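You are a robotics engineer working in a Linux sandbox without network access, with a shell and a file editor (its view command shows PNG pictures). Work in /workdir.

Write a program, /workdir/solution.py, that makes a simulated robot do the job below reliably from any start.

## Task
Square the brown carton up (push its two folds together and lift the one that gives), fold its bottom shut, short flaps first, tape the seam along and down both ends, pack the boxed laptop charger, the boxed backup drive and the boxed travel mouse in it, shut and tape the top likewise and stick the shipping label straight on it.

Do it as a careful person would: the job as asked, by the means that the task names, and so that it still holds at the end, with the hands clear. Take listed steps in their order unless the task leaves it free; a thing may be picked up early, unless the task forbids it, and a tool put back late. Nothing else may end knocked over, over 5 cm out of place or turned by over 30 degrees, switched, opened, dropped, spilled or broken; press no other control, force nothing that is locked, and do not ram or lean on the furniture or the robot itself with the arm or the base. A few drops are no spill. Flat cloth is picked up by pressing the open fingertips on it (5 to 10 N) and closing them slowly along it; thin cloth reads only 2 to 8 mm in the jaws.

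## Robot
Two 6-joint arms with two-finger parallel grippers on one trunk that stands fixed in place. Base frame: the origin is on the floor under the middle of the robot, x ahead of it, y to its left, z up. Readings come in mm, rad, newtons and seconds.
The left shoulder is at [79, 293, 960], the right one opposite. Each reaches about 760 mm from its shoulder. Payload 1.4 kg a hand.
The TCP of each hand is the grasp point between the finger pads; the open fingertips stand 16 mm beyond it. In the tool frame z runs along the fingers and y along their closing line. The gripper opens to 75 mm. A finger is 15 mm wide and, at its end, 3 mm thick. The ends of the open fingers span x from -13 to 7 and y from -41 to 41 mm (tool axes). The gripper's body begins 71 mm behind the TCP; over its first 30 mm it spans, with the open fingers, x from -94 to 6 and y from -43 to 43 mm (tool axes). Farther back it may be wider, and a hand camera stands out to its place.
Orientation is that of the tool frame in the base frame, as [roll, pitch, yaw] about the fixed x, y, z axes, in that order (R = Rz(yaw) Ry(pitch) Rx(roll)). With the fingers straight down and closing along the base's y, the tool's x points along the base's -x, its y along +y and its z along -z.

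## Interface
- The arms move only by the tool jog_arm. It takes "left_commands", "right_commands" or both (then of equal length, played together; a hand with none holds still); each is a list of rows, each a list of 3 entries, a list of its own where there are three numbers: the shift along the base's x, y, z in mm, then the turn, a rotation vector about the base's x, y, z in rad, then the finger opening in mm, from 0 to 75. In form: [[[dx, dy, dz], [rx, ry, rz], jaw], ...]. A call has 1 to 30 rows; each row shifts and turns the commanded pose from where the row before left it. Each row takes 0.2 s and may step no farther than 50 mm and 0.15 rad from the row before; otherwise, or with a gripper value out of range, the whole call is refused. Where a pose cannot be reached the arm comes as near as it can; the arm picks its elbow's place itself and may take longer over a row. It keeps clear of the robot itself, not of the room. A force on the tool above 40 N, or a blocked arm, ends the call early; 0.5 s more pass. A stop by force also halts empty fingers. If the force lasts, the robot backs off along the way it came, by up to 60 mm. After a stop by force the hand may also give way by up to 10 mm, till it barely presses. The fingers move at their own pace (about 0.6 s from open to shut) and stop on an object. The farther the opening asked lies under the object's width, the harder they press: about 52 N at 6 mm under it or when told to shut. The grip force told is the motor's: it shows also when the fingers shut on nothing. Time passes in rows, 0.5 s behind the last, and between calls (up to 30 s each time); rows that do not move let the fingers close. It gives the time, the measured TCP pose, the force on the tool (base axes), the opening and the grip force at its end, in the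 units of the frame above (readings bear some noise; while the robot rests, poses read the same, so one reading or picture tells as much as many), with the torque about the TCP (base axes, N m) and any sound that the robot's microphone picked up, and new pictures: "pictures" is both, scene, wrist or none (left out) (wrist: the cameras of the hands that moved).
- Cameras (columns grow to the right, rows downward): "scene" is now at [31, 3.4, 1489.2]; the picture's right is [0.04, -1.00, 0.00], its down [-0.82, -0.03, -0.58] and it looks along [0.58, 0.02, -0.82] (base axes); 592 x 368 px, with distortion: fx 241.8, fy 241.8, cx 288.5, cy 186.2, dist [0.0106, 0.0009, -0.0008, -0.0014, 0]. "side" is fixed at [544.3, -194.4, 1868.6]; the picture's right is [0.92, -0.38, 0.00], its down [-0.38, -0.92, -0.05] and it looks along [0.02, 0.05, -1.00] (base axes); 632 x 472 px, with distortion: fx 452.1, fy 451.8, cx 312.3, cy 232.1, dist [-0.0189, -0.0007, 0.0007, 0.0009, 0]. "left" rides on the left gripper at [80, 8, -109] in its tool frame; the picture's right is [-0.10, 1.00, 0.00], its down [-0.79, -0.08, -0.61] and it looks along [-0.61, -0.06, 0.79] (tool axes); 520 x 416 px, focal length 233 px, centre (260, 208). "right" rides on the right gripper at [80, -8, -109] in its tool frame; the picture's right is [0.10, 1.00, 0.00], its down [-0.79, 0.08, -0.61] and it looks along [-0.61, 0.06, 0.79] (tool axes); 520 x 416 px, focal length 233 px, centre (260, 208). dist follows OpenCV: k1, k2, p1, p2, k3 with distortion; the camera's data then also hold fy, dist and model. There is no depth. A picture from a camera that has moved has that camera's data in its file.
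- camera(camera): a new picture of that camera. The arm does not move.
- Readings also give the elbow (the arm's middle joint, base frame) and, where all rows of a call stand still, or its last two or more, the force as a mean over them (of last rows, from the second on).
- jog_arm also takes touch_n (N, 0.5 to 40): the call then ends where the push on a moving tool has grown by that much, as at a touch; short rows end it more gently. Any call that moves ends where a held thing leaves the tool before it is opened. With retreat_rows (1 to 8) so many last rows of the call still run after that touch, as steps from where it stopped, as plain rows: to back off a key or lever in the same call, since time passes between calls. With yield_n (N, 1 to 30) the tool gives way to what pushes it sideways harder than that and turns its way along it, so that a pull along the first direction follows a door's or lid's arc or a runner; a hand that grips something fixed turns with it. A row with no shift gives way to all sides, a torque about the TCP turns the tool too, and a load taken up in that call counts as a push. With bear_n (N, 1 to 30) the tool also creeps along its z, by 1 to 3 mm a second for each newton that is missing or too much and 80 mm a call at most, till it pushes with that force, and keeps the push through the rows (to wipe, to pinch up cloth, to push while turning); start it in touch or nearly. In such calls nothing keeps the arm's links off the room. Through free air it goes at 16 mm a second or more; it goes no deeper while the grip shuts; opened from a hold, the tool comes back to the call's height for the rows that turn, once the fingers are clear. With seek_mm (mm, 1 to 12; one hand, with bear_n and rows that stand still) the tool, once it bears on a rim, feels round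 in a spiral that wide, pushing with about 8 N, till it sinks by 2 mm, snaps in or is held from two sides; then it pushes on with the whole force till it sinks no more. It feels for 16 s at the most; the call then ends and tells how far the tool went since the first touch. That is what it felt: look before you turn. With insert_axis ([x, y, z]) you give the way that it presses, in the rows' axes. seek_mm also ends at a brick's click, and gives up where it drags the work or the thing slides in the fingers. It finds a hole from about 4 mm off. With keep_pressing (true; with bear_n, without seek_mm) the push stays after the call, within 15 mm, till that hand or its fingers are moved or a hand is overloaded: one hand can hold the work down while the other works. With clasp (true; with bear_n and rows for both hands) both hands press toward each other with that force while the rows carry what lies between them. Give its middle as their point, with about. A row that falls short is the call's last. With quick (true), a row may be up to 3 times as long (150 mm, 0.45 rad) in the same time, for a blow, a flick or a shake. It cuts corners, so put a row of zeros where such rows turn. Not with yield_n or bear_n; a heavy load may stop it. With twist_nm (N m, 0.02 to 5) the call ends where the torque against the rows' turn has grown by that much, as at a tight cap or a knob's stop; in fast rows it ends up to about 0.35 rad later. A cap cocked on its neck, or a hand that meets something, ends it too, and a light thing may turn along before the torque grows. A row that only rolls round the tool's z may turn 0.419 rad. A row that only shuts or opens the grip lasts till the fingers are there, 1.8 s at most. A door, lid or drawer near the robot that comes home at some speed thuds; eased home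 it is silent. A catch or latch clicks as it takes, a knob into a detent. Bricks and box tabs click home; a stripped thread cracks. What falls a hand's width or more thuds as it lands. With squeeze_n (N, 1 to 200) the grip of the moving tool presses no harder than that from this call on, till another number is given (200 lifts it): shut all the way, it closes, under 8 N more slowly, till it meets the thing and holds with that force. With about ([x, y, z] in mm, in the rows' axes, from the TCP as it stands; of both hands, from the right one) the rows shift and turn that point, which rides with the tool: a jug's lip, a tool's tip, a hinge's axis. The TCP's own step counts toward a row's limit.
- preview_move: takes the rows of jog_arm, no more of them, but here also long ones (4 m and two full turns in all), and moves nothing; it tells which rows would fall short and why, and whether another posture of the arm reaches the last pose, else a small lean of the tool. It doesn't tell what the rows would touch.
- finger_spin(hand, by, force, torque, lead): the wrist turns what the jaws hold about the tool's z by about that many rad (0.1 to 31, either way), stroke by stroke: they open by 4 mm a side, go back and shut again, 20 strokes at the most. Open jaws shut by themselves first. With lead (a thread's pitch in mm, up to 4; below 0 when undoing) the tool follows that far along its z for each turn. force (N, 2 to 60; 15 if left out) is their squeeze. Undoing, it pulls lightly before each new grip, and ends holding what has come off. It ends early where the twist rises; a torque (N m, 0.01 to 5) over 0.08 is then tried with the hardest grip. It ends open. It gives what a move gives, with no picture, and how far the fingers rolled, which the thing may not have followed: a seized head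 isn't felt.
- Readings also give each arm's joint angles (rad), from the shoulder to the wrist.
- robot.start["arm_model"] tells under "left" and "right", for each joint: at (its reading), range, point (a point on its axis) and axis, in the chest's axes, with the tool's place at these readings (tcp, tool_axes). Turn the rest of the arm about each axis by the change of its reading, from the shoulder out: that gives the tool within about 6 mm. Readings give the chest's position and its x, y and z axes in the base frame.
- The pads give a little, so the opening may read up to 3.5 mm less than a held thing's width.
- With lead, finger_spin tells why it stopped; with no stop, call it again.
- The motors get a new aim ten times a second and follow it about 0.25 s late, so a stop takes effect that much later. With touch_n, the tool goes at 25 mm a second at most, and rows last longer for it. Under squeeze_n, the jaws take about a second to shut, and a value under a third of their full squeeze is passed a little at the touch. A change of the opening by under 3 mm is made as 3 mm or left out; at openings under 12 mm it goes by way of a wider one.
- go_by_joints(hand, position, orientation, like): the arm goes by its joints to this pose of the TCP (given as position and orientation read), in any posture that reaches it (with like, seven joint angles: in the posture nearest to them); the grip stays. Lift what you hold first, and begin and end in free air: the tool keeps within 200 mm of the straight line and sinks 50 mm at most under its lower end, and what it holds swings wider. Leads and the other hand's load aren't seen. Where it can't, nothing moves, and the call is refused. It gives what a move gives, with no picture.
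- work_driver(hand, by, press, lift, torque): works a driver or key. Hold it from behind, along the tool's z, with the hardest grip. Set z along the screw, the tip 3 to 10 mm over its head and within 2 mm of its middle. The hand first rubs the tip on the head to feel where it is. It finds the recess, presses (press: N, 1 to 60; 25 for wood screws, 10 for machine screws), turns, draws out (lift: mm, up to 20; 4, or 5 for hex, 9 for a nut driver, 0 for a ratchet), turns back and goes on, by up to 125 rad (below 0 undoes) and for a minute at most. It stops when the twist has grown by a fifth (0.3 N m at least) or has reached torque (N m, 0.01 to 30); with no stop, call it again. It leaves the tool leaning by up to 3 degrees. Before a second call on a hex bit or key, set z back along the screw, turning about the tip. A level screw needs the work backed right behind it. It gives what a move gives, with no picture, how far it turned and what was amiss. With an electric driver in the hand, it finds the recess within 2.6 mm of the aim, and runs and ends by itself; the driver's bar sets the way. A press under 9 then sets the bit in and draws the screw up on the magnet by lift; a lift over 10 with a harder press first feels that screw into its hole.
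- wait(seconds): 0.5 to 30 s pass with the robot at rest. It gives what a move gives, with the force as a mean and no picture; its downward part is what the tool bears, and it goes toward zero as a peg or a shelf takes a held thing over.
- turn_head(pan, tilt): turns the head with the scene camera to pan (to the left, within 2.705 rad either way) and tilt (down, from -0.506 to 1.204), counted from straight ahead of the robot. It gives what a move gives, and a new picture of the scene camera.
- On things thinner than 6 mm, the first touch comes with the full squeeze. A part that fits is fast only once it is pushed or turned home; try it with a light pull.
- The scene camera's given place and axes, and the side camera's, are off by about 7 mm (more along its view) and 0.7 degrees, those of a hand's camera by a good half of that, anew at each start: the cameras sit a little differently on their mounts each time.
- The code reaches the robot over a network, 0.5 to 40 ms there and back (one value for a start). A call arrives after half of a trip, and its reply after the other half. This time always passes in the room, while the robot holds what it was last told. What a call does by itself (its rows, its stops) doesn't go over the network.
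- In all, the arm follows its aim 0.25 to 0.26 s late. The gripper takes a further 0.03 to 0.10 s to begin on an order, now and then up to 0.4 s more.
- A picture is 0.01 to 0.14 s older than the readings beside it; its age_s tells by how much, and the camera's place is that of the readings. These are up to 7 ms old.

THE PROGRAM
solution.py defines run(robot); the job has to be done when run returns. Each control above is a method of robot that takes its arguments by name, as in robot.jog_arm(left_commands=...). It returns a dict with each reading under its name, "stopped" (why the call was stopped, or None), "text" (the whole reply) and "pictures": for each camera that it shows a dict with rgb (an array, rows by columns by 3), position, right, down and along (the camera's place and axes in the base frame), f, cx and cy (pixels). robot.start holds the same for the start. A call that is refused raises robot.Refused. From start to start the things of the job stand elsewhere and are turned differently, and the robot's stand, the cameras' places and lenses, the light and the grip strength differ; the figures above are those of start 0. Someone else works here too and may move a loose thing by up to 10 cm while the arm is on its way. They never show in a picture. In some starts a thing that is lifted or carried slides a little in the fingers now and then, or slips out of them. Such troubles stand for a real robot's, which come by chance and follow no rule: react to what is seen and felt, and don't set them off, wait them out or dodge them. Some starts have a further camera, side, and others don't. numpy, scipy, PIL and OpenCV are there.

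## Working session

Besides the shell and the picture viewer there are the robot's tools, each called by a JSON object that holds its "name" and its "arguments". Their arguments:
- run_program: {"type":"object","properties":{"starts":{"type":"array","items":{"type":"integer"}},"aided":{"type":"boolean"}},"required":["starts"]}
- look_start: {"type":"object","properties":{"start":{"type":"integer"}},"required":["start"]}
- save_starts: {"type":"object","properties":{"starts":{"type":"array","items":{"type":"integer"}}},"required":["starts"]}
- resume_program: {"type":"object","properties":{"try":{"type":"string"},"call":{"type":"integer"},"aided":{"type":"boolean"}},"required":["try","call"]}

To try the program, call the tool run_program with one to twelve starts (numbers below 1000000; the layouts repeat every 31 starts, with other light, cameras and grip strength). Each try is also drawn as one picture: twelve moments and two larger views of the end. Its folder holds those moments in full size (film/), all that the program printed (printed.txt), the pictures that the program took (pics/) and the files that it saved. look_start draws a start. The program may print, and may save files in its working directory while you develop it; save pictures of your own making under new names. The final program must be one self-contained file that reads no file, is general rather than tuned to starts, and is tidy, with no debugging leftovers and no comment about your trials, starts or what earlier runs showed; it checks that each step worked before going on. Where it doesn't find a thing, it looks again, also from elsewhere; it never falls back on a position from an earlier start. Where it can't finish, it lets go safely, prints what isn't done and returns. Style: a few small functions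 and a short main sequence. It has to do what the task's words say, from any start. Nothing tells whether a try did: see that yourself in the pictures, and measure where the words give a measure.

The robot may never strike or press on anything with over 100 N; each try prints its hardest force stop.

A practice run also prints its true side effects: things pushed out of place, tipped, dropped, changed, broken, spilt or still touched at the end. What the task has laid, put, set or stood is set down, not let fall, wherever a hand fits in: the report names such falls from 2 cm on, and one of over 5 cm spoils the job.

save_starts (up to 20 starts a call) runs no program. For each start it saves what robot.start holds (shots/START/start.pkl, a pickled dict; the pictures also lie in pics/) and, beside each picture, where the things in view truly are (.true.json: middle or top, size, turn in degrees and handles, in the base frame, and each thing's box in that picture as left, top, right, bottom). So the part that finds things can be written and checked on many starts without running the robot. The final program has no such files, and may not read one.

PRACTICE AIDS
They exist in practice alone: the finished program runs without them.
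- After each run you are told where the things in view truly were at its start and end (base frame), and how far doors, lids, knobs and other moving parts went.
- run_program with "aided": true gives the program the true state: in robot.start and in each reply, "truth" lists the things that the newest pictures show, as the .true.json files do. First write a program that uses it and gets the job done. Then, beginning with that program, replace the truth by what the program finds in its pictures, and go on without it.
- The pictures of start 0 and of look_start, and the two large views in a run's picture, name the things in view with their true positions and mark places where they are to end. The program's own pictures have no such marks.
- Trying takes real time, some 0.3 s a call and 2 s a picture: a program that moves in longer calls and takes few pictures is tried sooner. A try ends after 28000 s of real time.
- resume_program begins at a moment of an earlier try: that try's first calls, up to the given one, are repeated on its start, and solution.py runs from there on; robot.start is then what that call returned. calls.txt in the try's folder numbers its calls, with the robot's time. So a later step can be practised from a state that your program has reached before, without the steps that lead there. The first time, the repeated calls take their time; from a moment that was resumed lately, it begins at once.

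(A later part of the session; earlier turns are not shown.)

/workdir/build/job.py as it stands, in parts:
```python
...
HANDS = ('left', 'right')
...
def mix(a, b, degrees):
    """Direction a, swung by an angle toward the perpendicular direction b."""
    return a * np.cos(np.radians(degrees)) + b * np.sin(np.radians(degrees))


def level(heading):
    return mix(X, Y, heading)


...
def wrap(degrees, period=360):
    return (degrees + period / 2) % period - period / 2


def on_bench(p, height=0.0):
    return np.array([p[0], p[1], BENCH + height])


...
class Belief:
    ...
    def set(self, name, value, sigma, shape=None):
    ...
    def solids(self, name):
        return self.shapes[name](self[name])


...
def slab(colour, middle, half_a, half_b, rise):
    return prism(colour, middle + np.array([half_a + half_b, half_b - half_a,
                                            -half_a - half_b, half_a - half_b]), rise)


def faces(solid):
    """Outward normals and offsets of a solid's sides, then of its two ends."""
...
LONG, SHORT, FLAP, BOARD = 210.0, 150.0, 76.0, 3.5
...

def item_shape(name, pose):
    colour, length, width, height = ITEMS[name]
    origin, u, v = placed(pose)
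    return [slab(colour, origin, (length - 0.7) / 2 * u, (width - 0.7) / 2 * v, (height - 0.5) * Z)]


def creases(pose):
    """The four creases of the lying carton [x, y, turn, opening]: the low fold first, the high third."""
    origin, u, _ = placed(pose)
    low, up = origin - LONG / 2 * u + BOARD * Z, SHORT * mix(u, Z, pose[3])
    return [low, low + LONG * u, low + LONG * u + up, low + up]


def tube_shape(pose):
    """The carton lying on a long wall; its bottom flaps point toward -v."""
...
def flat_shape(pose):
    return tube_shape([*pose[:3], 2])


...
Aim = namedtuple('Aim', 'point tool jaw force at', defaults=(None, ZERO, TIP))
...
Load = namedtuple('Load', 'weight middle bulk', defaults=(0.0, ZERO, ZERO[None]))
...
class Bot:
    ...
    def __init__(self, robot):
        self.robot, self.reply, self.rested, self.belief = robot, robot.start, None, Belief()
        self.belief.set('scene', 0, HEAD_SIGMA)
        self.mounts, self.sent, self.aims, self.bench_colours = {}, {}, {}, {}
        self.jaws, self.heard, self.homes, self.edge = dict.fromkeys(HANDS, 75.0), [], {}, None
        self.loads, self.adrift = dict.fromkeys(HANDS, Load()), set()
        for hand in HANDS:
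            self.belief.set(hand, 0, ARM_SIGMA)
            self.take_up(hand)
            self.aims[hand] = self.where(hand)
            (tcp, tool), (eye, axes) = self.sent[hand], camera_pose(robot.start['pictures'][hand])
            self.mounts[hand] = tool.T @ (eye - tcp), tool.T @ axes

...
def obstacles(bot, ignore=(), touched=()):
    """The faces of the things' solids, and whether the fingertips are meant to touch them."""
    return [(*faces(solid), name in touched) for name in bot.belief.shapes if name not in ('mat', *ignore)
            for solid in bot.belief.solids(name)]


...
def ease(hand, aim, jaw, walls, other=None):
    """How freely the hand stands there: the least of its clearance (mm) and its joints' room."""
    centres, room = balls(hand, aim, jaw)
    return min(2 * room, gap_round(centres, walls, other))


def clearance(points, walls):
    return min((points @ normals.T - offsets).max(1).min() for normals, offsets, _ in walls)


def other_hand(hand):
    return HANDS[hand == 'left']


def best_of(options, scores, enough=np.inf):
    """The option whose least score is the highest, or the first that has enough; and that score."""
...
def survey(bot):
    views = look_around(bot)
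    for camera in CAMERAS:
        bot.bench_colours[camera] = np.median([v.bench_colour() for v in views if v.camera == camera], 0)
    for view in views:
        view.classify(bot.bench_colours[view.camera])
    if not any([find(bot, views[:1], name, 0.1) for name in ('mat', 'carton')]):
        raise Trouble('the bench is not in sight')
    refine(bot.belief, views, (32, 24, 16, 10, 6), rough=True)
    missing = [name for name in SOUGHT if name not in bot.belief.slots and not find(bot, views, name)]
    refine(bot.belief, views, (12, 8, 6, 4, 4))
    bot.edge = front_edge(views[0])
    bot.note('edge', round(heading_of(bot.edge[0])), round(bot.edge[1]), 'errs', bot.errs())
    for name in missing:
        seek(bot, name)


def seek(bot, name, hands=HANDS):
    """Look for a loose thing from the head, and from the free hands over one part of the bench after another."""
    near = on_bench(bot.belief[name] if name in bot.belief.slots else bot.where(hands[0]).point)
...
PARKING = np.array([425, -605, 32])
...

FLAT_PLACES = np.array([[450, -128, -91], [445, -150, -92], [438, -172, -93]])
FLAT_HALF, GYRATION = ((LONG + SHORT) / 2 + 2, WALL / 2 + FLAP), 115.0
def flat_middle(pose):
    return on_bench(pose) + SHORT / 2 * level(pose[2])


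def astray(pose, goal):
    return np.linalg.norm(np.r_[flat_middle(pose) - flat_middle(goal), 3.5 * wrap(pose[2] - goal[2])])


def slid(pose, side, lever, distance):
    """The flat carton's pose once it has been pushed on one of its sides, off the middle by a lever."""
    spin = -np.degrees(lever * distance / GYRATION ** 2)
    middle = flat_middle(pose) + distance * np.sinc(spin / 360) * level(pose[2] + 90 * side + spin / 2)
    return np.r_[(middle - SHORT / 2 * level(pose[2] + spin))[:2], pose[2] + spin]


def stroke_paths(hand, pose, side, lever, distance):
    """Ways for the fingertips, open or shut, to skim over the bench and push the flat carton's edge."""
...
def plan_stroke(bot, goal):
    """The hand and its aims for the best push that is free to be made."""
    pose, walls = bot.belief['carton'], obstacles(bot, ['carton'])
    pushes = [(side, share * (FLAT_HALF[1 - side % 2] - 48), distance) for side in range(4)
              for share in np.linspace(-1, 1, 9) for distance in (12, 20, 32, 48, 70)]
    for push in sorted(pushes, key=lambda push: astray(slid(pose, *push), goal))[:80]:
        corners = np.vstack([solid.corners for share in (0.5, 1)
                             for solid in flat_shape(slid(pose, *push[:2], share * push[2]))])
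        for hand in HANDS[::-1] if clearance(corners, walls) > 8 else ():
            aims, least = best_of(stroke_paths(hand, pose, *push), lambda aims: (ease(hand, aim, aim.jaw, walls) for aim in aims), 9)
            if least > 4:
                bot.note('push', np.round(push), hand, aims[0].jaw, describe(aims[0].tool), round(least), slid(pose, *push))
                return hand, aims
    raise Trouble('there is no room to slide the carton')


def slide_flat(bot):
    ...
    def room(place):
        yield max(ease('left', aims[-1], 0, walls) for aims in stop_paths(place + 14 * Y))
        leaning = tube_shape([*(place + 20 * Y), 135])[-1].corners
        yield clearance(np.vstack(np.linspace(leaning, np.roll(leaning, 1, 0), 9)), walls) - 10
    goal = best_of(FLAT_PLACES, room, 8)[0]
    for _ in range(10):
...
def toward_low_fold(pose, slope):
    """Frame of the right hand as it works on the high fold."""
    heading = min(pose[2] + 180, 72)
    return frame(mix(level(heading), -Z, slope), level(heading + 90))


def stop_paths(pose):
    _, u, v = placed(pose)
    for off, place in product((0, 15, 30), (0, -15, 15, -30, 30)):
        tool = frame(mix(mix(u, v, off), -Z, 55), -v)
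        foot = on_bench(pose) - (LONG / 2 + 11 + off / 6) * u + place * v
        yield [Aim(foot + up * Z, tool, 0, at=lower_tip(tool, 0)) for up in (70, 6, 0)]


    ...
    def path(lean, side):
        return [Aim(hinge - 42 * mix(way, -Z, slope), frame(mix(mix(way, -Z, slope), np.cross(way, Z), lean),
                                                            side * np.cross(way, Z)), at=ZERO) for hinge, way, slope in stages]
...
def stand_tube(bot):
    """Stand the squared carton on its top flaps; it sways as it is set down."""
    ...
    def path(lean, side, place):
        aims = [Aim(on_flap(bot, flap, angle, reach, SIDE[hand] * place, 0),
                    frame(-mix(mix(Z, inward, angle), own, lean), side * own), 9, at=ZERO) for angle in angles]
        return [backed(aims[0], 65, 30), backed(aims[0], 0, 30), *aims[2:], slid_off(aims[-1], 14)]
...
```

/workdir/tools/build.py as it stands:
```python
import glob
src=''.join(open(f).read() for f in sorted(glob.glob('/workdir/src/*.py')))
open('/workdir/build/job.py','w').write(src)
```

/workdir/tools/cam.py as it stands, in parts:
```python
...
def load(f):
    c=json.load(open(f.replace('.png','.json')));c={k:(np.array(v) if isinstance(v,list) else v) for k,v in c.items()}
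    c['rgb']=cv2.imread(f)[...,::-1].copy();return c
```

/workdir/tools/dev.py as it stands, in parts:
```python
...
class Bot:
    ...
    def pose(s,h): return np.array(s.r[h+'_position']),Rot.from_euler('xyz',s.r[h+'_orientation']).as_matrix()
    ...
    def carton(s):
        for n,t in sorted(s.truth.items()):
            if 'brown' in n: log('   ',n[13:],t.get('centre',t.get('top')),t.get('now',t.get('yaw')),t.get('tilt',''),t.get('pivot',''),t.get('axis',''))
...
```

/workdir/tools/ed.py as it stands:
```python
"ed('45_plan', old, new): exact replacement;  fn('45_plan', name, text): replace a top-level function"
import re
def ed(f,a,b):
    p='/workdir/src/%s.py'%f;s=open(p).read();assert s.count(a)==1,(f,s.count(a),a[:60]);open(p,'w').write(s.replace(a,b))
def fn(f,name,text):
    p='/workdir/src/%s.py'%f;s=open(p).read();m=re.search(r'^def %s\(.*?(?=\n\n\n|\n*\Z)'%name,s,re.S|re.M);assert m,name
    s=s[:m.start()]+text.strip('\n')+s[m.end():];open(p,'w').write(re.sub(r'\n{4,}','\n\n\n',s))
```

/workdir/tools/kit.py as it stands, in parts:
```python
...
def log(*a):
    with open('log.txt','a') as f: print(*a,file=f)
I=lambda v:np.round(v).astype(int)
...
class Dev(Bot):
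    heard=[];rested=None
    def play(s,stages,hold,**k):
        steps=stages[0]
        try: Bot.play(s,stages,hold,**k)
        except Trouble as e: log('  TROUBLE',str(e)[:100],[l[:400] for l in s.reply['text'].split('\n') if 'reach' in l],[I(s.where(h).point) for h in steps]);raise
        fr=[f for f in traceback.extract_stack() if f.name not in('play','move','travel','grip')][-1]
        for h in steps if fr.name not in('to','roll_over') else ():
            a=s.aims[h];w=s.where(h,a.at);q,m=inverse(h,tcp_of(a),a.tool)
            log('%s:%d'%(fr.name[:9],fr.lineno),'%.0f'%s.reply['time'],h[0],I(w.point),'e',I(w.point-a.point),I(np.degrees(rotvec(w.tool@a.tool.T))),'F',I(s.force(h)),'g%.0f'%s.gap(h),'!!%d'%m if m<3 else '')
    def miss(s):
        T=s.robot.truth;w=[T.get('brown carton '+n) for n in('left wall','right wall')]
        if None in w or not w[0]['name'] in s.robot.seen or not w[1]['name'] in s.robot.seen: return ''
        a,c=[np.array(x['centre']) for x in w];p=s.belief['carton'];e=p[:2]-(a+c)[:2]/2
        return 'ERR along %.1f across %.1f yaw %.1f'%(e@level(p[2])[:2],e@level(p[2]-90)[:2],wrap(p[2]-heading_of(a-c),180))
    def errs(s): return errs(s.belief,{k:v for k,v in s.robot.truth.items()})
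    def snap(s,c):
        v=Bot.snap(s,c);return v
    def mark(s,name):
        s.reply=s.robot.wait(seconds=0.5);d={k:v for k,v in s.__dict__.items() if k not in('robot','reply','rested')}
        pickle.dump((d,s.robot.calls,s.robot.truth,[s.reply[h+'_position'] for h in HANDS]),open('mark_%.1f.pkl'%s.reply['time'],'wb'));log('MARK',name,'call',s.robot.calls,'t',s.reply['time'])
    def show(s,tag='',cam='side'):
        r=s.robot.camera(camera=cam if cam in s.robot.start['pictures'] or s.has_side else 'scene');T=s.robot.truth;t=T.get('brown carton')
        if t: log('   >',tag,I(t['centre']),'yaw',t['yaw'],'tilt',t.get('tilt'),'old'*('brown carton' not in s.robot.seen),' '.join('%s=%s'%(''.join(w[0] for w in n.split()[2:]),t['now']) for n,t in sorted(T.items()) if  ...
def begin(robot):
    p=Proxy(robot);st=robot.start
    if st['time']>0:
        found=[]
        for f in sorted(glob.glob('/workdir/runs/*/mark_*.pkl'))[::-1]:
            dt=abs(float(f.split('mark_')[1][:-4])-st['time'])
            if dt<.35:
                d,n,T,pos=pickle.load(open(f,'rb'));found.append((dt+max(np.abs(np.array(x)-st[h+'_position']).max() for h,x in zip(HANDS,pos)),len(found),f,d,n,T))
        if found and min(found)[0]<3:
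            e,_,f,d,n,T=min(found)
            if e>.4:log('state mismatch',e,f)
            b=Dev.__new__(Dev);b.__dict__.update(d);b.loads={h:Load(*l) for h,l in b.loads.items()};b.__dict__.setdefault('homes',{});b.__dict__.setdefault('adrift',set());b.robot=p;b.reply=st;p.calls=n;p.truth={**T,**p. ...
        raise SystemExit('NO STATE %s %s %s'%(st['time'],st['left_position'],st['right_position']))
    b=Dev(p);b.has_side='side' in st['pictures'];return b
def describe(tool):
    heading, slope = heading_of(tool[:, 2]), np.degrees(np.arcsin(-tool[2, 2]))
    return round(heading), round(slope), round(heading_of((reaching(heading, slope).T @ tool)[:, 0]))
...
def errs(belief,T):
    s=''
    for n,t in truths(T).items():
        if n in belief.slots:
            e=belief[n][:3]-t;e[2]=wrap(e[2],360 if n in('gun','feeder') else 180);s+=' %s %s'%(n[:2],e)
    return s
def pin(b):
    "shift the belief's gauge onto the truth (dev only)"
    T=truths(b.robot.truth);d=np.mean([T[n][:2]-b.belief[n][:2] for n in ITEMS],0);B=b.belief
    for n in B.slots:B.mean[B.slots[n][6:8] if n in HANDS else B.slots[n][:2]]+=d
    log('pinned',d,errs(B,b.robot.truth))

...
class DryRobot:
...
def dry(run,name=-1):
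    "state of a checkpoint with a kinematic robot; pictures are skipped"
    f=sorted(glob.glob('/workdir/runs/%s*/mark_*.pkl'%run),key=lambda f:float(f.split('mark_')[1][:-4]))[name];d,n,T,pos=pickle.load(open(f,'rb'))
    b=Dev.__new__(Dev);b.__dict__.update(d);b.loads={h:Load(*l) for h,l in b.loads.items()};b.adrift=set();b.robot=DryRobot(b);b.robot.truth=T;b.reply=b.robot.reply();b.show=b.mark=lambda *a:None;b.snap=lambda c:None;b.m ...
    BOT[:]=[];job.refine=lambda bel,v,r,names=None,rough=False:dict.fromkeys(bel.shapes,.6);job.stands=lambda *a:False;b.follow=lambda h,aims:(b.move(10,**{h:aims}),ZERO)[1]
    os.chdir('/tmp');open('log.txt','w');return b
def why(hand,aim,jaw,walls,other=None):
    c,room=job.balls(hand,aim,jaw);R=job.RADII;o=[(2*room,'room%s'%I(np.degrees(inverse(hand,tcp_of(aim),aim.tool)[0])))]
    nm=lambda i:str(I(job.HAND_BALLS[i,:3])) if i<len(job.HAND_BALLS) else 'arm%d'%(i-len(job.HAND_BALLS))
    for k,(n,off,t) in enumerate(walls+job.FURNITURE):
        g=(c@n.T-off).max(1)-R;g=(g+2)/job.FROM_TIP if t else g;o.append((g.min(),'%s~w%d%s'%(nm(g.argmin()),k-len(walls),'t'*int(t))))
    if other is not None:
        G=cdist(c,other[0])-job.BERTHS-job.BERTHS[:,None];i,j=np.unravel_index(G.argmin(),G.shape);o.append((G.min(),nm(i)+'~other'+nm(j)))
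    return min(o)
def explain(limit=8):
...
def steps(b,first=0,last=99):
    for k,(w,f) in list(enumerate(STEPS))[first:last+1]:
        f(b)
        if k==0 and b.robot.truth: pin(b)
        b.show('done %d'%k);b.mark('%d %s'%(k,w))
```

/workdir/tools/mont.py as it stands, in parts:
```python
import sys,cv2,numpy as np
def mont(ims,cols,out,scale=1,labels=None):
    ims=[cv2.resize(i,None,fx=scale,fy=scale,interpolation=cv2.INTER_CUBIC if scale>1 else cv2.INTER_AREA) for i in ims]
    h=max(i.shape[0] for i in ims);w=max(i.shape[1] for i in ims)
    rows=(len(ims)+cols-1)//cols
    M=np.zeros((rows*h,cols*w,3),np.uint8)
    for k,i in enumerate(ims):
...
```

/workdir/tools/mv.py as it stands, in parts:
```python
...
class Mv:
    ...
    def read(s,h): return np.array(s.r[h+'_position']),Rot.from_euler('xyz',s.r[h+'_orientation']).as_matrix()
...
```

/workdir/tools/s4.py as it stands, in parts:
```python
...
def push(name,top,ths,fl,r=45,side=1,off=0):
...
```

View /tmp/m.png

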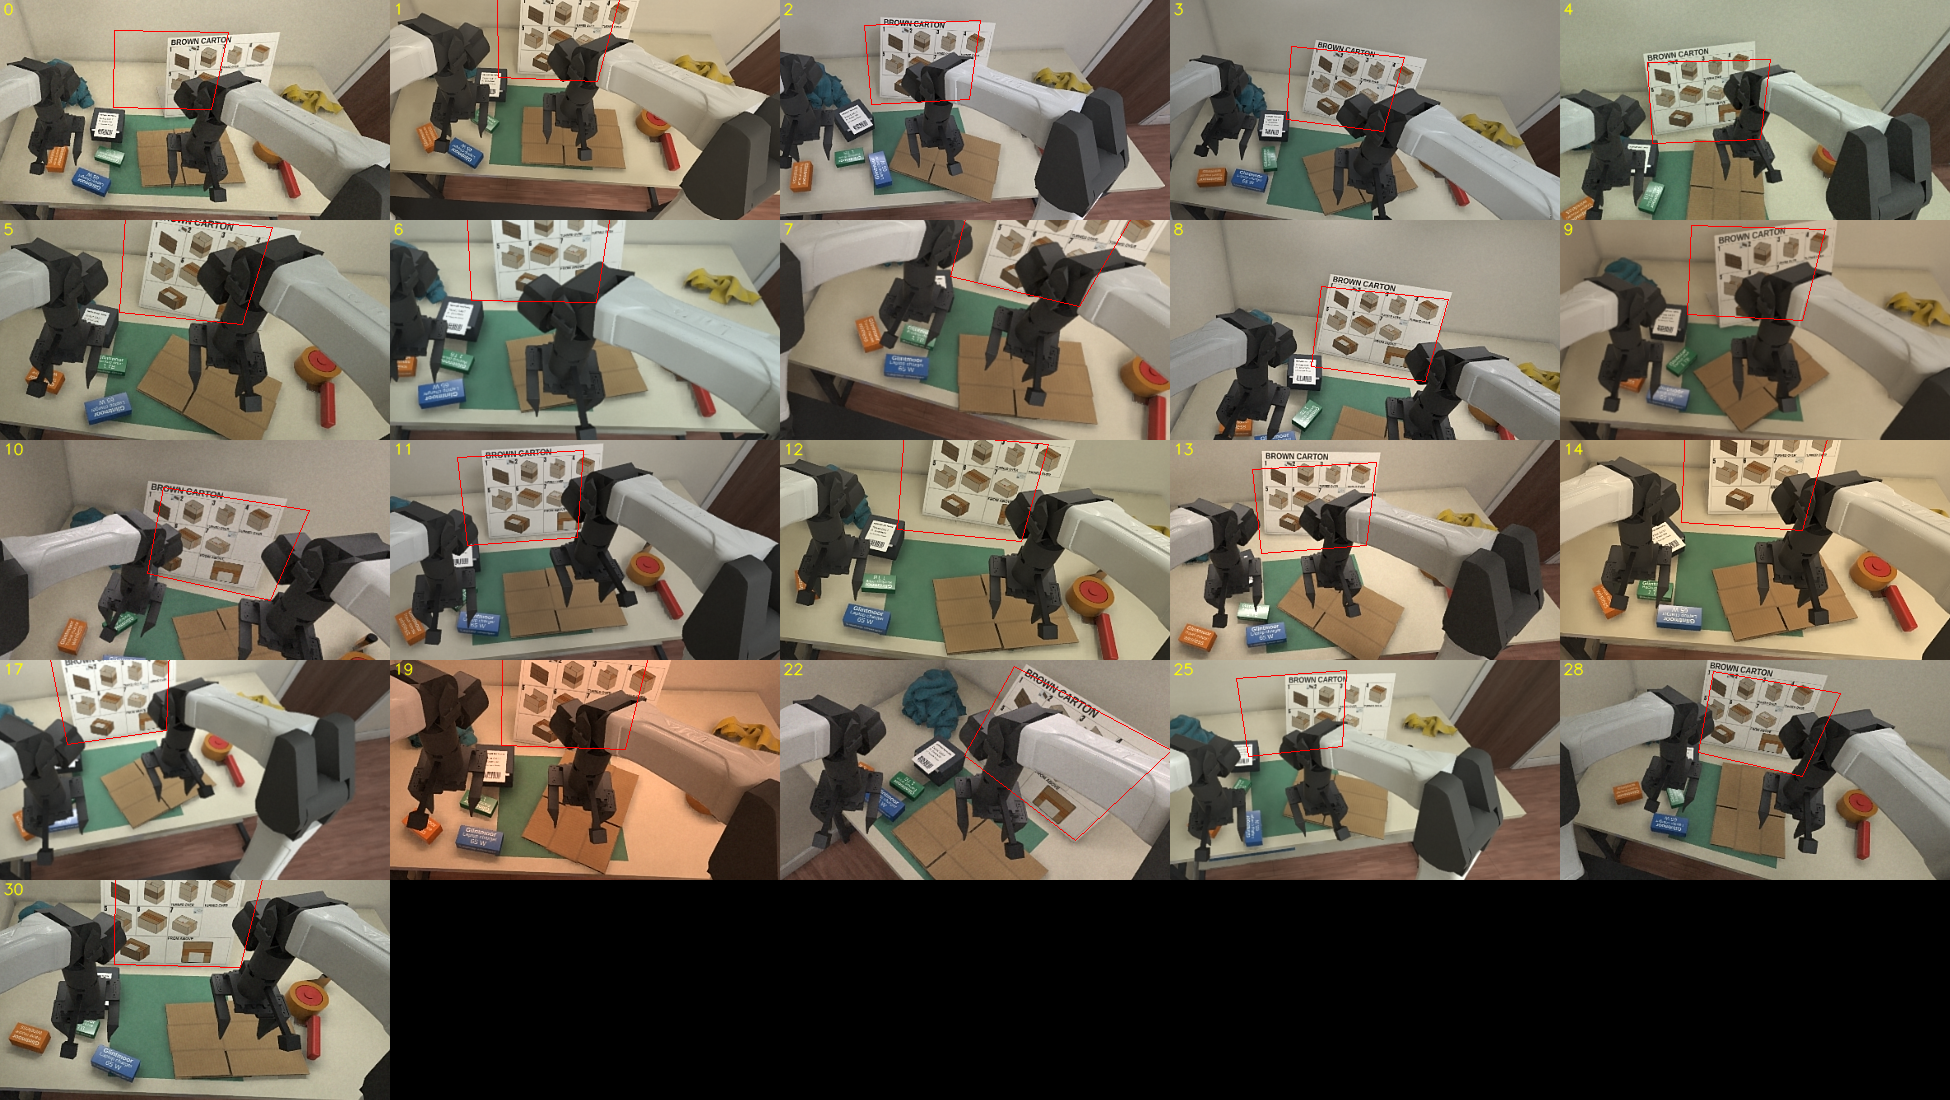

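```bash
cd /workdir && python3 - <<'EOF'
import sys; sys.path.insert(0,'tools')
from ed import *
ed('30_things','''def item_shape''','''def leaflet_space(mat, back):
    """Where the leaflet leans on its stand behind the mat."""
    side = np.cross(Z, back)
    return slab('white', on_bench(mat) + 270 * back - 20 * side, 58 * back, 230 * side, 275 * Z + 90 * back)


def item_shape''')
ed('40_arms','''self.loads, self.adrift = dict.fromkeys(HANDS, Load()), set()''','''self.loads, self.adrift, self.fixtures = dict.fromkeys(HANDS, Load()), set(), []''')
ed('45_plan','''    return [(*faces(solid), name in touched) for name in bot.belief.shapes if name not in ('mat', *ignore)
            for solid in bot.belief.solids(name)]''','''    return bot.fixtures + [(*faces(solid), name in touched) for name in bot.belief.shapes if name not in ('mat', *ignore)
                           for solid in bot.belief.solids(name)]''')
ed('50_survey','''        seek(bot, name)


def seek''','''        seek(bot, name)
    bot.fixtures = [(*faces(leaflet_space(bot.belief['mat'], bot.edge[0])), False)]


def seek''')
s=open('tools/kit.py').read()
s=s.replace("b.robot=p;b.reply=st;","b.robot=p;b.reply=st;fix(b);").replace("b.adrift=set();b.robot=DryRobot(b);","b.adrift=set();fix(b);b.robot=DryRobot(b);")
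s=s.replace("def begin(robot):","def fix(b): b.fixtures=[(*faces(leaflet_space(b.belief['mat'],b.edge[0])),False)]\ndef begin(robot):")
open('tools/kit.py','w').write(s)
EOF
python3 tools/build.py; cat > /tmp/u.py <<'EOF'
import sys; sys.path.insert(0,'/workdir/tools')
from kit import *
b=dry('131_start22',0);b.belief.set('gun',PARKING,[1,1,1],gun_shape)
walls=obstacles(b,['carton']);res=[]
def key_aims(pose):
    u=level(pose[2]);foot=creases([*pose,2])[1]
    t=toward_low_fold(pose,55);yield Aim(foot+(SHORT+30)*u,t,0)
    t=toward_low_fold(pose,62)
    for a in (16,60,100,138): yield Aim(foot+SHORT*mix(u,Z,a)-20*Z,t,44)
for x in range(360,471,15):
  for y in range(-170,-59,15):
    for psi in (-90,-98,-106,-114,-122,-130):
        p=np.array([x,y,psi]);c=flat_shape(p);pts=np.vstack([np.linspace(s.corners,np.roll(s.corners,1,0),9).reshape(-1,3) for s in c])
        cl=clearance(pts,walls)
        if cl<6: continue
        R=[ease('right',a,a.jaw,walls) for a in key_aims(p)]
        if min(R)<-4: continue
        L=max(ease('left',aims[-1],0,walls) for aims in stop_paths(p))
        leaning=tube_shape([*p,135])[-1].corners
        res.append((round(min(cl,L,*R)),x,y,psi,round(cl),round(L),I(R).tolist(),round(clearance(np.vstack(np.linspace(leaning,np.roll(leaning,1,0),9)),walls))))
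for r in sorted(res)[::-1][:14]:print(r)
print(b.belief['carton'],b.belief['feeder'],b.belief['drive'],b.belief['charger'])
EOF
python3 /tmp/u.py
```

```text
(16, 360, -80, -98, 19, 35, [16, 25, 58, 58, 58], 3)
(16, 360, -95, -98, 28, 34, [16, 24, 58, 58, 58], 8)
(14, 375, -95, -98, 19, 23, [14, 15, 58, 58, 58], 10)
(13, 360, -110, -98, 31, 30, [16, 13, 58, 58, 58], 14)
(13, 360, -125, -98, 21, 30, [16, 13, 58, 58, 58], 18)
(11, 360, -140, -98, 11, 33, [16, 25, 58, 58, 58], 26)
(10, 405, -110, -106, 20, 10, [22, 11, 58, 58, 58], 5)
(9, 360, -65, -98, 9, 35, [16, 25, 58, 58, 58], -5)
(7, 390, -80, -106, 8, 8, [7, 21, 58, 58, 58], -8)
(7, 390, -95, -106, 20, 7, [7, 21, 58, 58, 58], 3)
(7, 390, -110, -106, 31, 14, [7, 21, 58, 58, 58], 5)
(7, 390, -125, -106, 20, 16, [7, 10, 58, 58, 58], 15)
(7, 390, -140, -106, 10, 25, [7, 21, 58, 58, 58], 18)
(7, 375, -80, -98, 7, 29, [17, 27, 58, 58, 58], 8)
[ 421.2  -91.1 -136.6] [ 638.6  -44.5 -134.9] [569.2  31.1  54. ] [501.3  95.3  53.2]
```

```bash
cd /workdir && python3 - <<'EOF'
import sys; sys.path.insert(0,'tools')
from ed import *
ed('61_slide','[438, -172, -93]])','[438, -172, -93], [408, -112, -106]])')
ed('61_slide','''        leaning = tube_shape([*(place + 20 * Y), 135])[-1].corners
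        yield clearance(np.vstack(np.linspace(leaning, np.roll(leaning, 1, 0), 9)), walls) - 10
''','''        yield clearance(edge_points(tube_shape([*(place + 20 * Y), 135])[-1:]), walls) - 10
        yield clearance(edge_points(flat_shape(place)), walls)
''')
ed('61_slide','''        corners = np.vstack([solid.corners for share in (0.5, 1)
                             for solid in flat_shape(slid(pose, *push[:2], share * push[2]))])
        for hand in HANDS[::-1] if clearance(corners, walls) > 8 else ():''','''        swept = edge_points(solid for share in (0.5, 1) for solid in flat_shape(slid(pose, *push[:2], share * push[2])))
        for hand in HANDS[::-1] if clearance(swept, walls) > 8 else ():''')
ed('45_plan','''def other_hand''','''def edge_points(solids):
    return np.vstack([row for solid in solids for row in np.linspace(solid.corners, np.roll(solid.corners, 1, 0), 9)])


def other_hand''')
EOF
python3 tools/build.py; cat > /tmp/u.py <<'EOF'
import sys; sys.path.insert(0,'/workdir/tools')
from kit import *
explain(12)
for f in sorted(glob.glob('/workdir/runs/1[0-3]*_start*'),key=lambda f:int(f.split('start')[1])):
    pass
seen=set()
for r in sorted(glob.glob('/workdir/runs/1[0-3]*_start*'))[::-1]:
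    s=int(r.split('start')[1])%31
    if s in seen or not os.path.exists(r+'/log.txt') or 'MARK 0' not in open(r+'/log.txt').read(): continue
    seen.add(s);b=dry(r[14:]+'/../'+r[14:],0) if 0 else None
    f=sorted(glob.glob(r+'/mark_*.pkl'),key=lambda f:float(f.split('mark_')[1][:-4]))[0];d=pickle.load(open(f,'rb'))[0]
    b=Dev.__new__(Dev);b.__dict__.update(d);fix(b);b.belief.set('gun',PARKING,[1,1,1],gun_shape);walls=obstacles(b,['carton'])
    out=[]
    for place in FLAT_PLACES:
        out.append([round(max(ease('left', aims[-1], 0, walls) for aims in stop_paths(place + 14 * Y))),round(clearance(edge_points(tube_shape([*(place + 20 * Y), 135])[-1:]), walls) - 10),round(clearance(edge_points(flat_shape(place)), walls))])
    print(s,out)
b=dry('131_start22',0);b.belief.set('gun',PARKING,[1,1,1],gun_shape);b.belief.set('carton',[408,-112,-106,87],[1]*4,tube_shape);job.watch_carton=lambda *a:None;stand_tube(b)
EOF
python3 /tmp/u.py 2>&1 | cut -c1-250
```

```text
8 [[7, -18, 17], [15, -5, 40], [21, 8, 64], [3, -5, 40]]
3 [[37, 21, 132], [46, 34, 138], [53, 52, 123], [36, 32, 110]]
25 [[-8, 10, 44], [1, 33, 67], [11, 43, 89], [-9, -7, 22]]
22 [[6, -18, -12], [16, -12, -12], [27, -5, -12], [3, -18, 17]]
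17 [[2, 12, 39], [12, 13, 55], [19, 16, 71], [4, 0, 27]]
14 [[10, -15, -7], [14, -15, 11], [21, -2, 32], [7, -15, -8]]
7 [[4, -23, 38], [13, -17, 52], [16, -6, 73], [1, -17, 11]]
0 [[3, -12, 24], [10, -8, 39], [14, -6, 61], [4, -7, 30]]
5 [[11, -5, 31], [20, 0, 47], [25, 11, 63], [8, -15, 5]]
9 [[13, -13, 28], [16, -3, 50], [22, 9, 73], [13, -11, 22]]
28 [[31, 17, 111], [36, 27, 127], [49, 41, 123], [28, -1, 70]]
13 [[-8, -26, 11], [0, -19, 31], [10, -12, 51], [-9, -26, -8]]
12 [[21, 20, 92], [28, 28, 111], [28, 36, 123], [21, 23, 67]]
1 [[26, -4, 76], [37, 3, 95], [37, 10, 117], [26, 0, 86]]
6 [[30, 21, 132], [38, 37, 145], [52, 59, 123], [33, 29, 95]]
30 [[7, -30, -4], [11, -26, 7], [11, -15, 27], [0, -17, -7]]
19 [[12, -41, 35], [13, -29, 55], [16, -17, 77], [10, -30, 18]]
11 [[10, -15, -7], [11, -15, 6], [12, -6, 25], [6, -15, -7]]
10 [[19, -17, 54], [23, -4, 72], [30, 8, 91], [4, -21, 9]]
2 [[-9, -15, 13], [-7, -6, 27], [1, 7, 43], [-11, -15, -6]]
4 [[-4, -25, 25], [2, -14, 44], [9, -2, 65], [-8, -17, 27]]
   tip_up right (1, 67, -129) ['0:4 arm8~w3', '1:1 arm9~w3']
```

```bash
cd /workdir && python3 - <<'EOF'
import sys; sys.path.insert(0,'tools')
from ed import *
ed('61_slide','yield clearance(edge_points(flat_shape(place)), walls)','yield 5 * clearance(edge_points(flat_shape(place)), walls)')
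EOF
tools/sol <<'EOF'
steps(b,1,12)
EOF
```

```text
(no output)
```

{"name": "resume_program", "arguments": {"try": "131_start22", "call": 61, "aided": true}}

```text
start 22: the program ran to its end; ended at 1668 s after 847 calls; force stops 0; side effects: none; picture: runs/135_start22/film.png
truly, at the start (base frame, mm): boxed laptop charger middle [501.0, 95.0, 757.0], turned -127.0 degrees; brown carton inside top [394.0, -63.0, 818.0], turned -136.0 degrees; boxed backup drive middle [570.0, 31.0, 752.0], turned 54.0 degrees; boxed travel mouse middle [585.0, 184.0, 758.0], turned -29.0 degrees; shipping label middle [639.0, -45.0, 815.0], turned -135.0 degrees; brown carton back bottom flap middle [255.0, -134.0, 751.0], turned to 0.0 degrees (shut 90.0, open 0.0); brown carton back wall middle [313.0, -195.0, 751.0], turned to 178.0 degrees (shut 90.0, open 0.0); brown carton right bottom flap middle [236.0, -158.0, 744.0], turned to -0.0 degrees (shut 90.0, open 0.0); brown carton back top flap middle [371.0, -256.0, 751.0], turned to 0.0 degrees (shut 90.0, open 0.0); brown carton front bottom flap middle [364.0, -31.0, 742.0], turned to 0.0 degrees (shut 90.0, open 0.0); brown carton left bottom flap middle [388.0, -13.0, 748.0], turned to 0.0 degrees (shut 90.0, open 0.0); brown carton left wall middle [443.0, -71.0, 748.0], turned to 2.0 degrees (shut 90.0, open 0.0); brown carton front top flap middle [479.0, -152.0, 742.0], turned to 0.0 degrees (shut 90.0, open 0.0); brown carton left top flap middle [498.0, -129.0, 748.0], turned to 0.0 degrees (shut 90.0, open 0.0); label feeder middle [658.0, -63.0, 777.0], turned -135.0 degrees; carton leaflet middle [634.0, -379.0, 873.0], turned -140.0 degrees
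truly, at the end (base frame, mm): brown carton middle [345.0, -91.0, 742.0], turned -107.0 degrees; boxed laptop charger middle [501.0, 95.0, 757.0], turned -127.0 degrees; brown carton inside top [307.0, -79.0, 818.0], turned -107.0 degrees; boxed backup drive middle [570.0, 31.0, 752.0], turned 54.0 degrees; boxed travel mouse middle [585.0, 184.0, 758.0], turned -29.0 degrees; shipping label middle [639.0, -45.0, 815.0], turned -135.0 degrees
truly, parts that move: brown carton back bottom flap turns from 90 (shut) to 0 (open) degrees: 0 at the start, 0 to 0 on the way, 0 at the end; brown carton back wall turns from 90 (shut) to 0 (open) degrees: 178 at the start, 178 to 178 on the way, 178 at the end; brown carton right bottom flap turns from 90 (shut) to 0 (open) degrees: -0 at the start, -0 to -0 on the way, -0 at the end; brown carton back top flap turns from 90 (shut) to 0 (open) degrees: 0 at the start, 0 to 0 on the way, 0 at the end; brown carton front bottom flap turns from 90 (shut) to 0 (open) degrees: 0 at the start, 0 to 0 on the way, 0 at the end; brown carton left bottom flap turns from 90 (shut) to 0 (open) degrees: 0 at the start, 0 to 0.4 on the way, 0.4 at the end; brown carton left wall turns from 90 (shut) to 0 (open) degrees: 2 at the start, 2 to 2 on the way, 2 at the end; brown carton front top flap turns from 90 (shut) to 0 (open) degrees: 0 at the start, 0 to 0 on the way, 0 at the end
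```

```bash
cd /workdir; tools/seg 135_start22 "" FAILED 170 | grep -E "push|slide_flat carton|RETRY|way" | head -16
```

```text
 # push [0. -74. 70.] right 75 (43, 50, 0) 6 [357.2 -131.1 -114.3]
 # fit slide_flat carton 0.67 [362.9 -129.6 -116.5] 
 # push [2. -74. 32.] right 75 (64, 90, 0) 9 [362.1 -94.9 -106.3]
 # fit slide_flat carton 0.42 [343. -94.1 -102. ] 
 # push [0. 74. 12.] right 0 (38, 85, 90) 9 [344.9 -106.9 -105.8]
 # fit slide_flat carton 0.69 [342.4 -100.9 -104. ] 
 # push [2. 18. 12.] right 75 (76, 90, 0) 9 [346.6 -89.6 -105. ]
 # fit slide_flat carton 0.40 [345. -91.4 -104.7] 
 # push [0. 18. 12.] right 75 (75, 50, 0) 9 [343.1 -103.3 -105.6]
 # fit slide_flat carton 0.68 [342. -104.8 -104.4] 
 # push [2. 18. 12.] right 0 (-14, 85, -90) 9 [346.2 -93.5 -105.3]
 # fit slide_flat carton 0.48 [348.7 -97. -106.4] 
 # push [2. 0. 12.] right 75 (74, 90, 0) 9 [352.1 -85.5 -106.4]
 # fit slide_flat carton 0.39 [351. -89.7 -106.3] 
 # push [0. -18. 12.] right 75 (-106, 90, -180) 9 [346.5 -100.9 -105.4]
 # fit slide_flat carton 0.72 [346.5 -101.4 -106.4] 
```

```bash
cd /workdir && cat > /tmp/u.py <<'EOF'
import sys; sys.path.insert(0,'/workdir/tools')
from kit import *
explain(12)
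for p in ([360,-110,-98],[360,-130,-98],[350,-100,-92],[360,-110,-90],[375,-110,-98],[360,-125,-110]):
    b=dry('131_start22',0);b.belief.set('gun',PARKING,[1,1,1],gun_shape);b.belief.set('carton',[*p,87],[1]*4,tube_shape);job.watch_carton=lambda *a:None;print(p);stand_tube(b)
# near-side pushes
b=dry('131_start22',0);b.belief.set('gun',PARKING,[1,1,1],gun_shape);walls=obstacles(b,['carton']);pose=np.array([346,-95,-105.])
for lever in (-134,-67,0,67,134):
  for hand in HANDS:
    aims,least=best_of(stroke_paths(hand,pose,1,lever,48),lambda aims:(ease(hand,a,a.jaw,walls) for a in aims))
    print(lever,hand,I(aims[3].point),describe(aims[0].tool),round(least),min(why(hand,a,a.jaw,walls) for a in aims),round(aims[3].point@b.edge[0]-b.edge[1]))
EOF
python3 /tmp/u.py 2>&1 | cut -c1-200
```

```text
[360, -110, -98]
   tip_up right (-20, 55, -147) ['0:-18 arm8~w3', '1:-18 arm9~w3', '4:0 room[ 60  29  84  88 131  -5]']
Traceback (most recent call last):
  File "/tmp/u.py", line 5, in <module>
    b=dry('131_start22',0);b.belief.set('gun',PARKING,[1,1,1],gun_shape);b.belief.set('carton',[*p,87],[1]*4,tube_shape);job.watch_carton=lambda *a:None;print(p);stand_tube(b)
                                                                                                                                                                  ~~~~~~~~~~^^^
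  File "/workdir/build/job.py", line 1420, in stand_tube
    tip_up(bot, hinge, ahead, place + sway, UPSIDE_DOWN)
    ~~~~~~^^^^^^^^^^^^^^^^^^^^^^^^^^^^^^^^^^^^^^^^^^^^^^
  File "/workdir/build/job.py", line 1397, in tip_up
    go(bot, 'right', aims[0]._replace(jaw=75))
    ~~^^^^^^^^^^^^^^^^^^^^^^^^^^^^^^^^^^^^^^^^
  File "/workdir/build/job.py", line 924, in go
    bot.anchor(hand)
    ~~~~~~~~~~^^^^^^
  File "/workdir/build/job.py", line 636, in anchor
    self.reply = self.robot.go_by_joints(
                 ^^^^^^^^^^^^^^^^^^^^^^^
AttributeError: 'DryRobot' object has no attribute 'go_by_joints'
```

```bash
cd /workdir && sed -i 's/^for p in (.*$/for p in ():/' /tmp/u.py && python3 /tmp/u.py 2>&1 | cut -c1-200
```

```text
-134 left [ 175 -265  744] (-114, 45, 0) -50 (np.float64(-50.29752995984538), '[-17 -20 -56]~w2') 125
-134 right [ 175 -265  744] (52, 85, 0) -49 (np.float64(-49.43888568531261), '[  3  20 -56]~w2') 125
-67 left [ 192 -201  744] (-110, 45, -90) -38 (np.float64(-38.38373029032368), '[  86    0 -124]~w2') 92
-67 right [ 192 -201  744] (-15, 90, 0) -48 (np.float64(-48.29999999999997), '[  3  -9 -12]~w2') 92
0 left [ 209 -136  744] (-106, 65, -90) -22 (np.float64(-22.459322933350325), '[ 3 -4  3]~w2') 58
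0 right [ 209 -136  744] (83, 85, 90) -29 (np.float64(-29.44800885059368), '[  5 -42 -72]~w2') 58
67 left [227 -71 744] (-101, 65, -90) -11 (np.float64(-11.349055029646934), '[  86    0 -124]~w2') 25
67 right [227 -71 744] (89, 85, 90) -8 (np.float64(-7.668059472764895), '[  3 -20 -71]~w2') 25
134 left [244  -7 744] (-94, 85, -90) 0 (np.float64(0.0069172762119933395), '[  86    0 -124]~w2') -9
134 right [244  -7 744] (93, 85, 90) 0 (np.float64(0.2014335470031483), '[  86    0 -124]~w2') -9
```

```bash
cd /workdir && python3 - <<'EOF'
import sys; sys.path.insert(0,'tools')
from ed import *
fn('61_slide','astray','''def astray(pose, goal):
    """How far the flat carton is from a goal; too near counts more, since there is no room to push it away."""
    miss = flat_middle(pose) - flat_middle(goal)
    return np.linalg.norm(np.r_[miss, 3.5 * wrap(pose[2] - goal[2])]) + 3 * max(0, -12 - miss[0])''')
EOF
python3 tools/build.py; cat > /tmp/u.py <<'EOF'
import sys; sys.path.insert(0,'/workdir/tools')
from kit import *
seen=set()
for r in sorted(glob.glob('/workdir/runs/1[0-3]*_start*'))[::-1]:
    s=int(r.split('start')[1])%31
    if s in seen or not os.path.exists(r+'/log.txt') or 'MARK 0' not in open(r+'/log.txt').read(): continue
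    seen.add(s)
    f=sorted(glob.glob(r+'/mark_*.pkl'),key=lambda f:float(f.split('mark_')[1][:-4]))[0];d=pickle.load(open(f,'rb'))[0]
    b=Dev.__new__(Dev);b.__dict__.update(d);fix(b);b.belief.set('gun',PARKING,[1,1,1],gun_shape);walls=obstacles(b,['carton']);notes=[];b.note=lambda *a:notes.append(a)
    def room(place):
        yield max(ease('left', aims[-1], 0, walls) for aims in stop_paths(place + 14 * Y))
        yield clearance(edge_points(tube_shape([*(place + 20 * Y), 135])[-1:]), walls) - 10
        yield 5 * clearance(edge_points(flat_shape(place)), walls)
    goal=best_of(FLAT_PLACES,room,8)[0];out=[];t=time.time()
    for _ in range(10):
        if astray(b.belief['carton'],goal)<22: break
        try: plan_stroke(b,goal)
        except Trouble as e: out.append('TROUBLE');break
        b.belief.mean[b.belief.slots['carton'][:3]]=notes[-1][-1];out.append('%s%s'%(notes[-1][2][0],I(notes[-1][1]).tolist()))
    print(s,goal,' '.join(out).replace(', ',','),round(astray(b.belief['carton'],goal)),'%.0fs'%(time.time()-t))
EOF
python3 /tmp/u.py 2>&1 | cut -c1-200
```

```text
8 [ 438 -172  -93] r[0,-74,20] 19 0s
3 [ 450 -128  -91] r[3,134,48] r[0,0,32] 8 0s
25 [ 438 -172  -93] r[3,-67,70] r[3,0,32] 9 0s
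22 [ 408 -112 -106] r[2,-74,12] r[1,34,12] r[1,0,32] r[0,-55,48] r[2,-74,20] r[3,-134,12] 18 1s
17 [ 445 -150  -92] r[3,67,70] r[2,0,48] 14 0s
14 [ 438 -172  -93] r[3,67,70] r[2,-18,20] 6 0s
7 [ 438 -172  -93] r[0,74,32] 18 0s
0 [ 438 -172  -93] r[3,34,70] r[3,-34,32] 18 0s
5 [ 438 -172  -93] r[0,-74,70] r[2,18,20] 14 0s
9 [ 438 -172  -93] r[3,134,70] r[0,0,32] r[3,0,32] 6 0s
28 [ 450 -128  -91] r[1,34,48] r[3,0,70] r[3,0,70] r[3,34,20] r[2,74,70] r[1,134,70] r[3,100,48] r[0,18,48] 8 4s
13 [ 438 -172  -93] r[1,-67,70] r[3,-134,32] 14 0s
12 [ 450 -128  -91] r[3,67,48] r[2,0,32] 3 0s
1 [ 438 -172  -93] r[0,18,48] 19 0s
6 [ 450 -128  -91] r[3,34,70] r[0,18,32] 4 0s
30 [ 438 -172  -93] r[2,37,48] 18 0s
19 [ 438 -172  -93] r[3,134,70] r[1,134,32] r[3,67,32] 7 0s
11 [ 438 -172  -93] r[3,0,70] 13 0s
10 [ 438 -172  -93] r[3,67,48] r[1,134,20] r[3,34,20] 8 0s
2 [ 438 -172  -93] r[0,-55,70] r[2,-37,32] 7 0s
4 [ 438 -172  -93] TROUBLE 299 0s
```

```bash
cd /workdir && ls shots/4/pics shots/18/pics shots/19/pics | tr '\n' ' '; grep -h "push\|slide_flat carton" runs/1[01]*_start4/log.txt | sed -E 's/ +/ /g' | head; python3 tools/mont.py /tmp/m.png 2 1.3 shots/4/pics/000_scene.png shots/18/pics/000_scene.png shots/4/pics/000_right.png shots/18/pics/000_right.png
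```

```text
shots/18/pics: 000_left.json 000_left.png 000_left.true.json 000_right.json 000_right.png 000_right.true.json 000_scene.json 000_scene.png 000_scene.true.json 000_side.json 000_side.png 000_side.true.json  shots/19/pics: 000_left.json 000_left.png 000_left.true.json 000_right.json 000_right.png 000_right.true.json 000_scene.json 000_scene.png 000_scene.true.json 000_side.json 000_side.png 000_side.true.json  shots/4/pics: 000_left.json 000_left.png 000_left.true.json 000_right.json 000_right.png 000_right.true.json 000_scene.json 000_scene.png 000_scene.true.json 000_side.json 000_side.png 000_side.true.json  # push [ 3. 134. 70.] right 0 (19, 45, 0) 9 [ 396.4 -212.4 -41.7]
 # push [ 3. 134. 70.] right 75 (31, 50, 0) 9 [ 392.6 -146. -90.9]
 # push [ 1. -100. 32.] right 0 (-24, 85, -90) 7 [ 452.1 -120.4 -92.8]
 # push [ 0. -37. 48.] right 0 (78, 45, 90) 7 [ 426. -151.2 -78.1]
 # push [ 3. 134. 32.] right 75 (12, 60, 0) 9 [ 414.9 -147.3 -92.3]
 # push [ 0. -18. 32.] right 0 (72, 85, 90) 9 [ 418.4 -170.3 -92.8]
```

View /tmp/m.png

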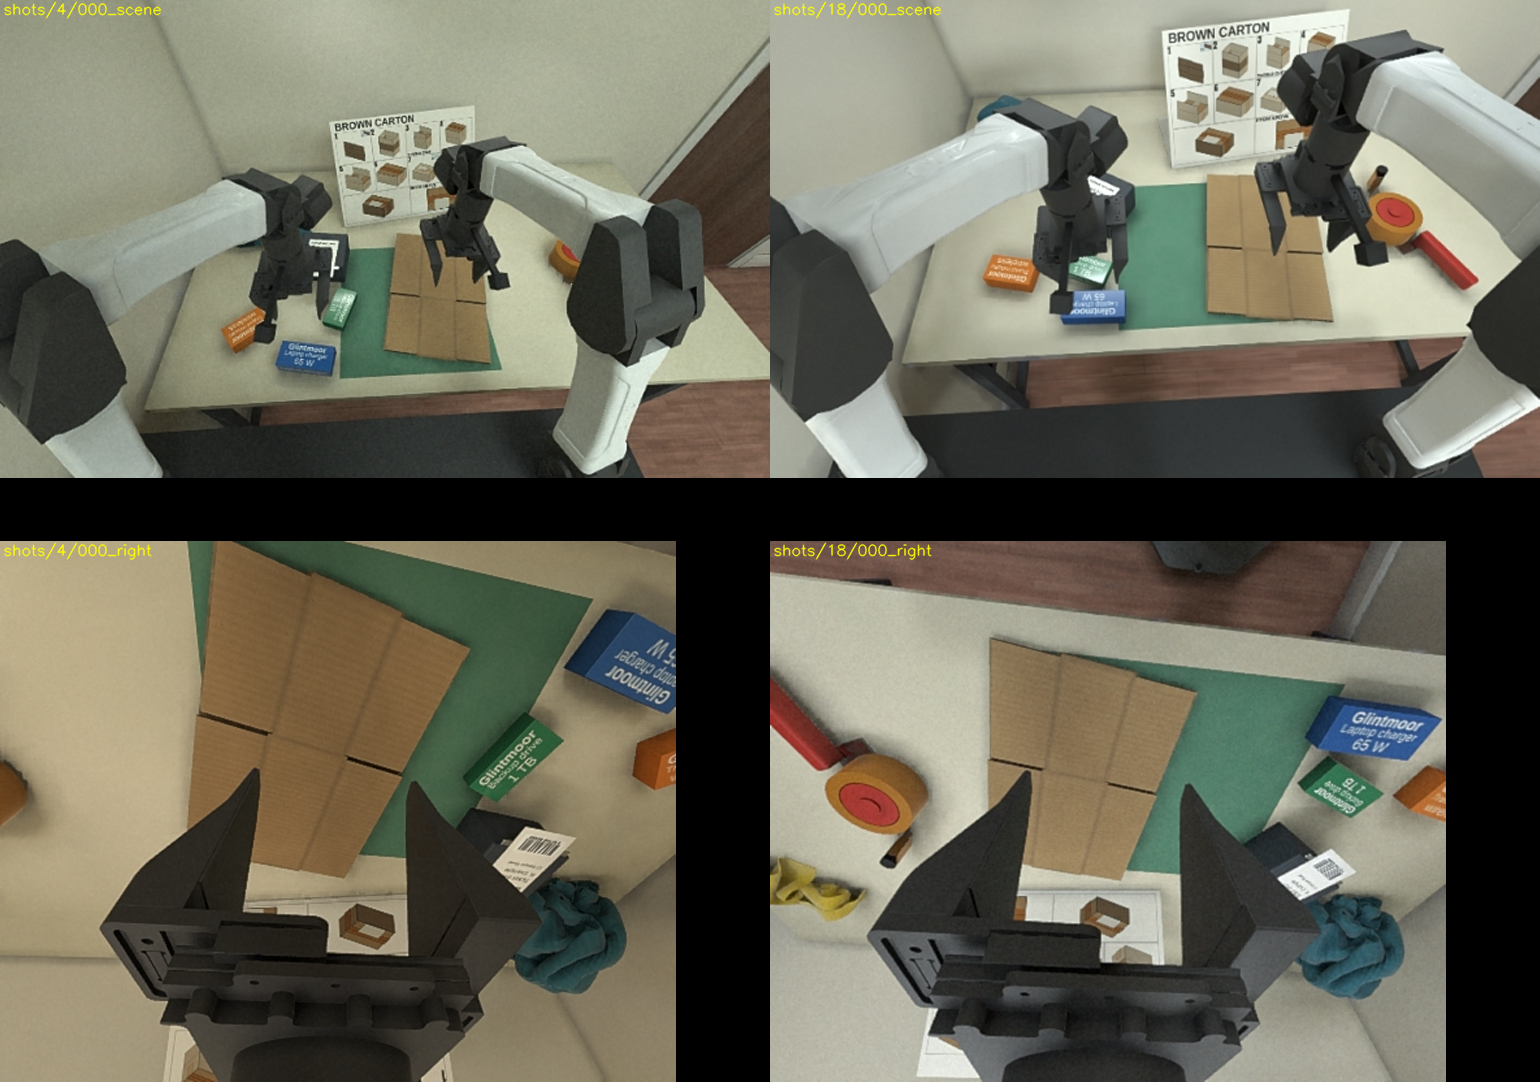

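```bash
cd /workdir && python3 - <<'EOF'
import sys; sys.path.insert(0,'tools')
from ed import *
fn('30_things','leaflet_space','''def leaflet_space(belief, back):
    """Where the leaflet leans on its stand, just behind the mat and the flat carton."""
    mat, side = on_bench(belief['mat']), np.cross(Z, back)
    foot = 32 + max(((solid.corners - mat) @ back).max() for name in ('mat', 'carton') for solid in belief.solids(name))
    return slab('white', mat + (foot + 58) * back - 20 * side, 58 * back, 230 * side, 275 * Z + 90 * back)''')
ed('50_survey',"leaflet_space(bot.belief['mat'], bot.edge[0])","leaflet_space(bot.belief, bot.edge[0])")
s=open('tools/kit.py').read()
s=s.replace("def fix(b): b.fixtures=[(*faces(leaflet_space(b.belief['mat'],b.edge[0])),False)]","def fix(b): b.__dict__.setdefault('fixtures',[(*faces(leaflet_space(b.belief,b.edge[0])),False)])")
open('tools/kit.py','w').write(s)
EOF
python3 tools/build.py; python3 /tmp/u.py 2>&1 | cut -c1-200 | grep -E "^(4|28|19|22|9|30) "
```

```text
22 [ 408 -112 -106] r[2,-74,12] r[1,34,12] r[1,0,32] r[0,-55,48] r[2,-74,20] r[3,-134,12] 18 1s
9 [ 438 -172  -93] r[3,134,70] r[0,0,32] r[3,0,32] 6 0s
28 [ 450 -128  -91] r[3,100,70] r[3,134,70] r[3,134,32] r[1,134,12] 18 0s
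30 [ 438 -172  -93] r[2,37,48] 18 0s
19 [ 438 -172  -93] r[3,134,70] r[1,134,32] r[3,67,32] 7 0s
4 [ 438 -172  -93] r[3,134,70] r[1,100,70] r[3,34,70] 15 0s
```

```bash
cd /workdir && python3 - <<'EOF'
s=open('tools/kit.py').read()
s=s.replace("""    for n in B.slots:B.mean[B.slots[n][6:8] if n in HANDS else B.slots[n][:2]]+=d
    log('pinned',d,errs(B,b.robot.truth))""","""    b.gauge=d;log('pinned',d)""")
s=s.replace("e=p[:2]-(a+c)[:2]/2","e=p[:2]+s.gauge-(a+c)[:2]/2").replace("heard=[];rested=None","heard=[];rested=None;gauge=0")
open('tools/kit.py','w').write(s)
EOF
tools/sol <<'EOF'
steps(b)
EOF
```

```text
(no output)
```

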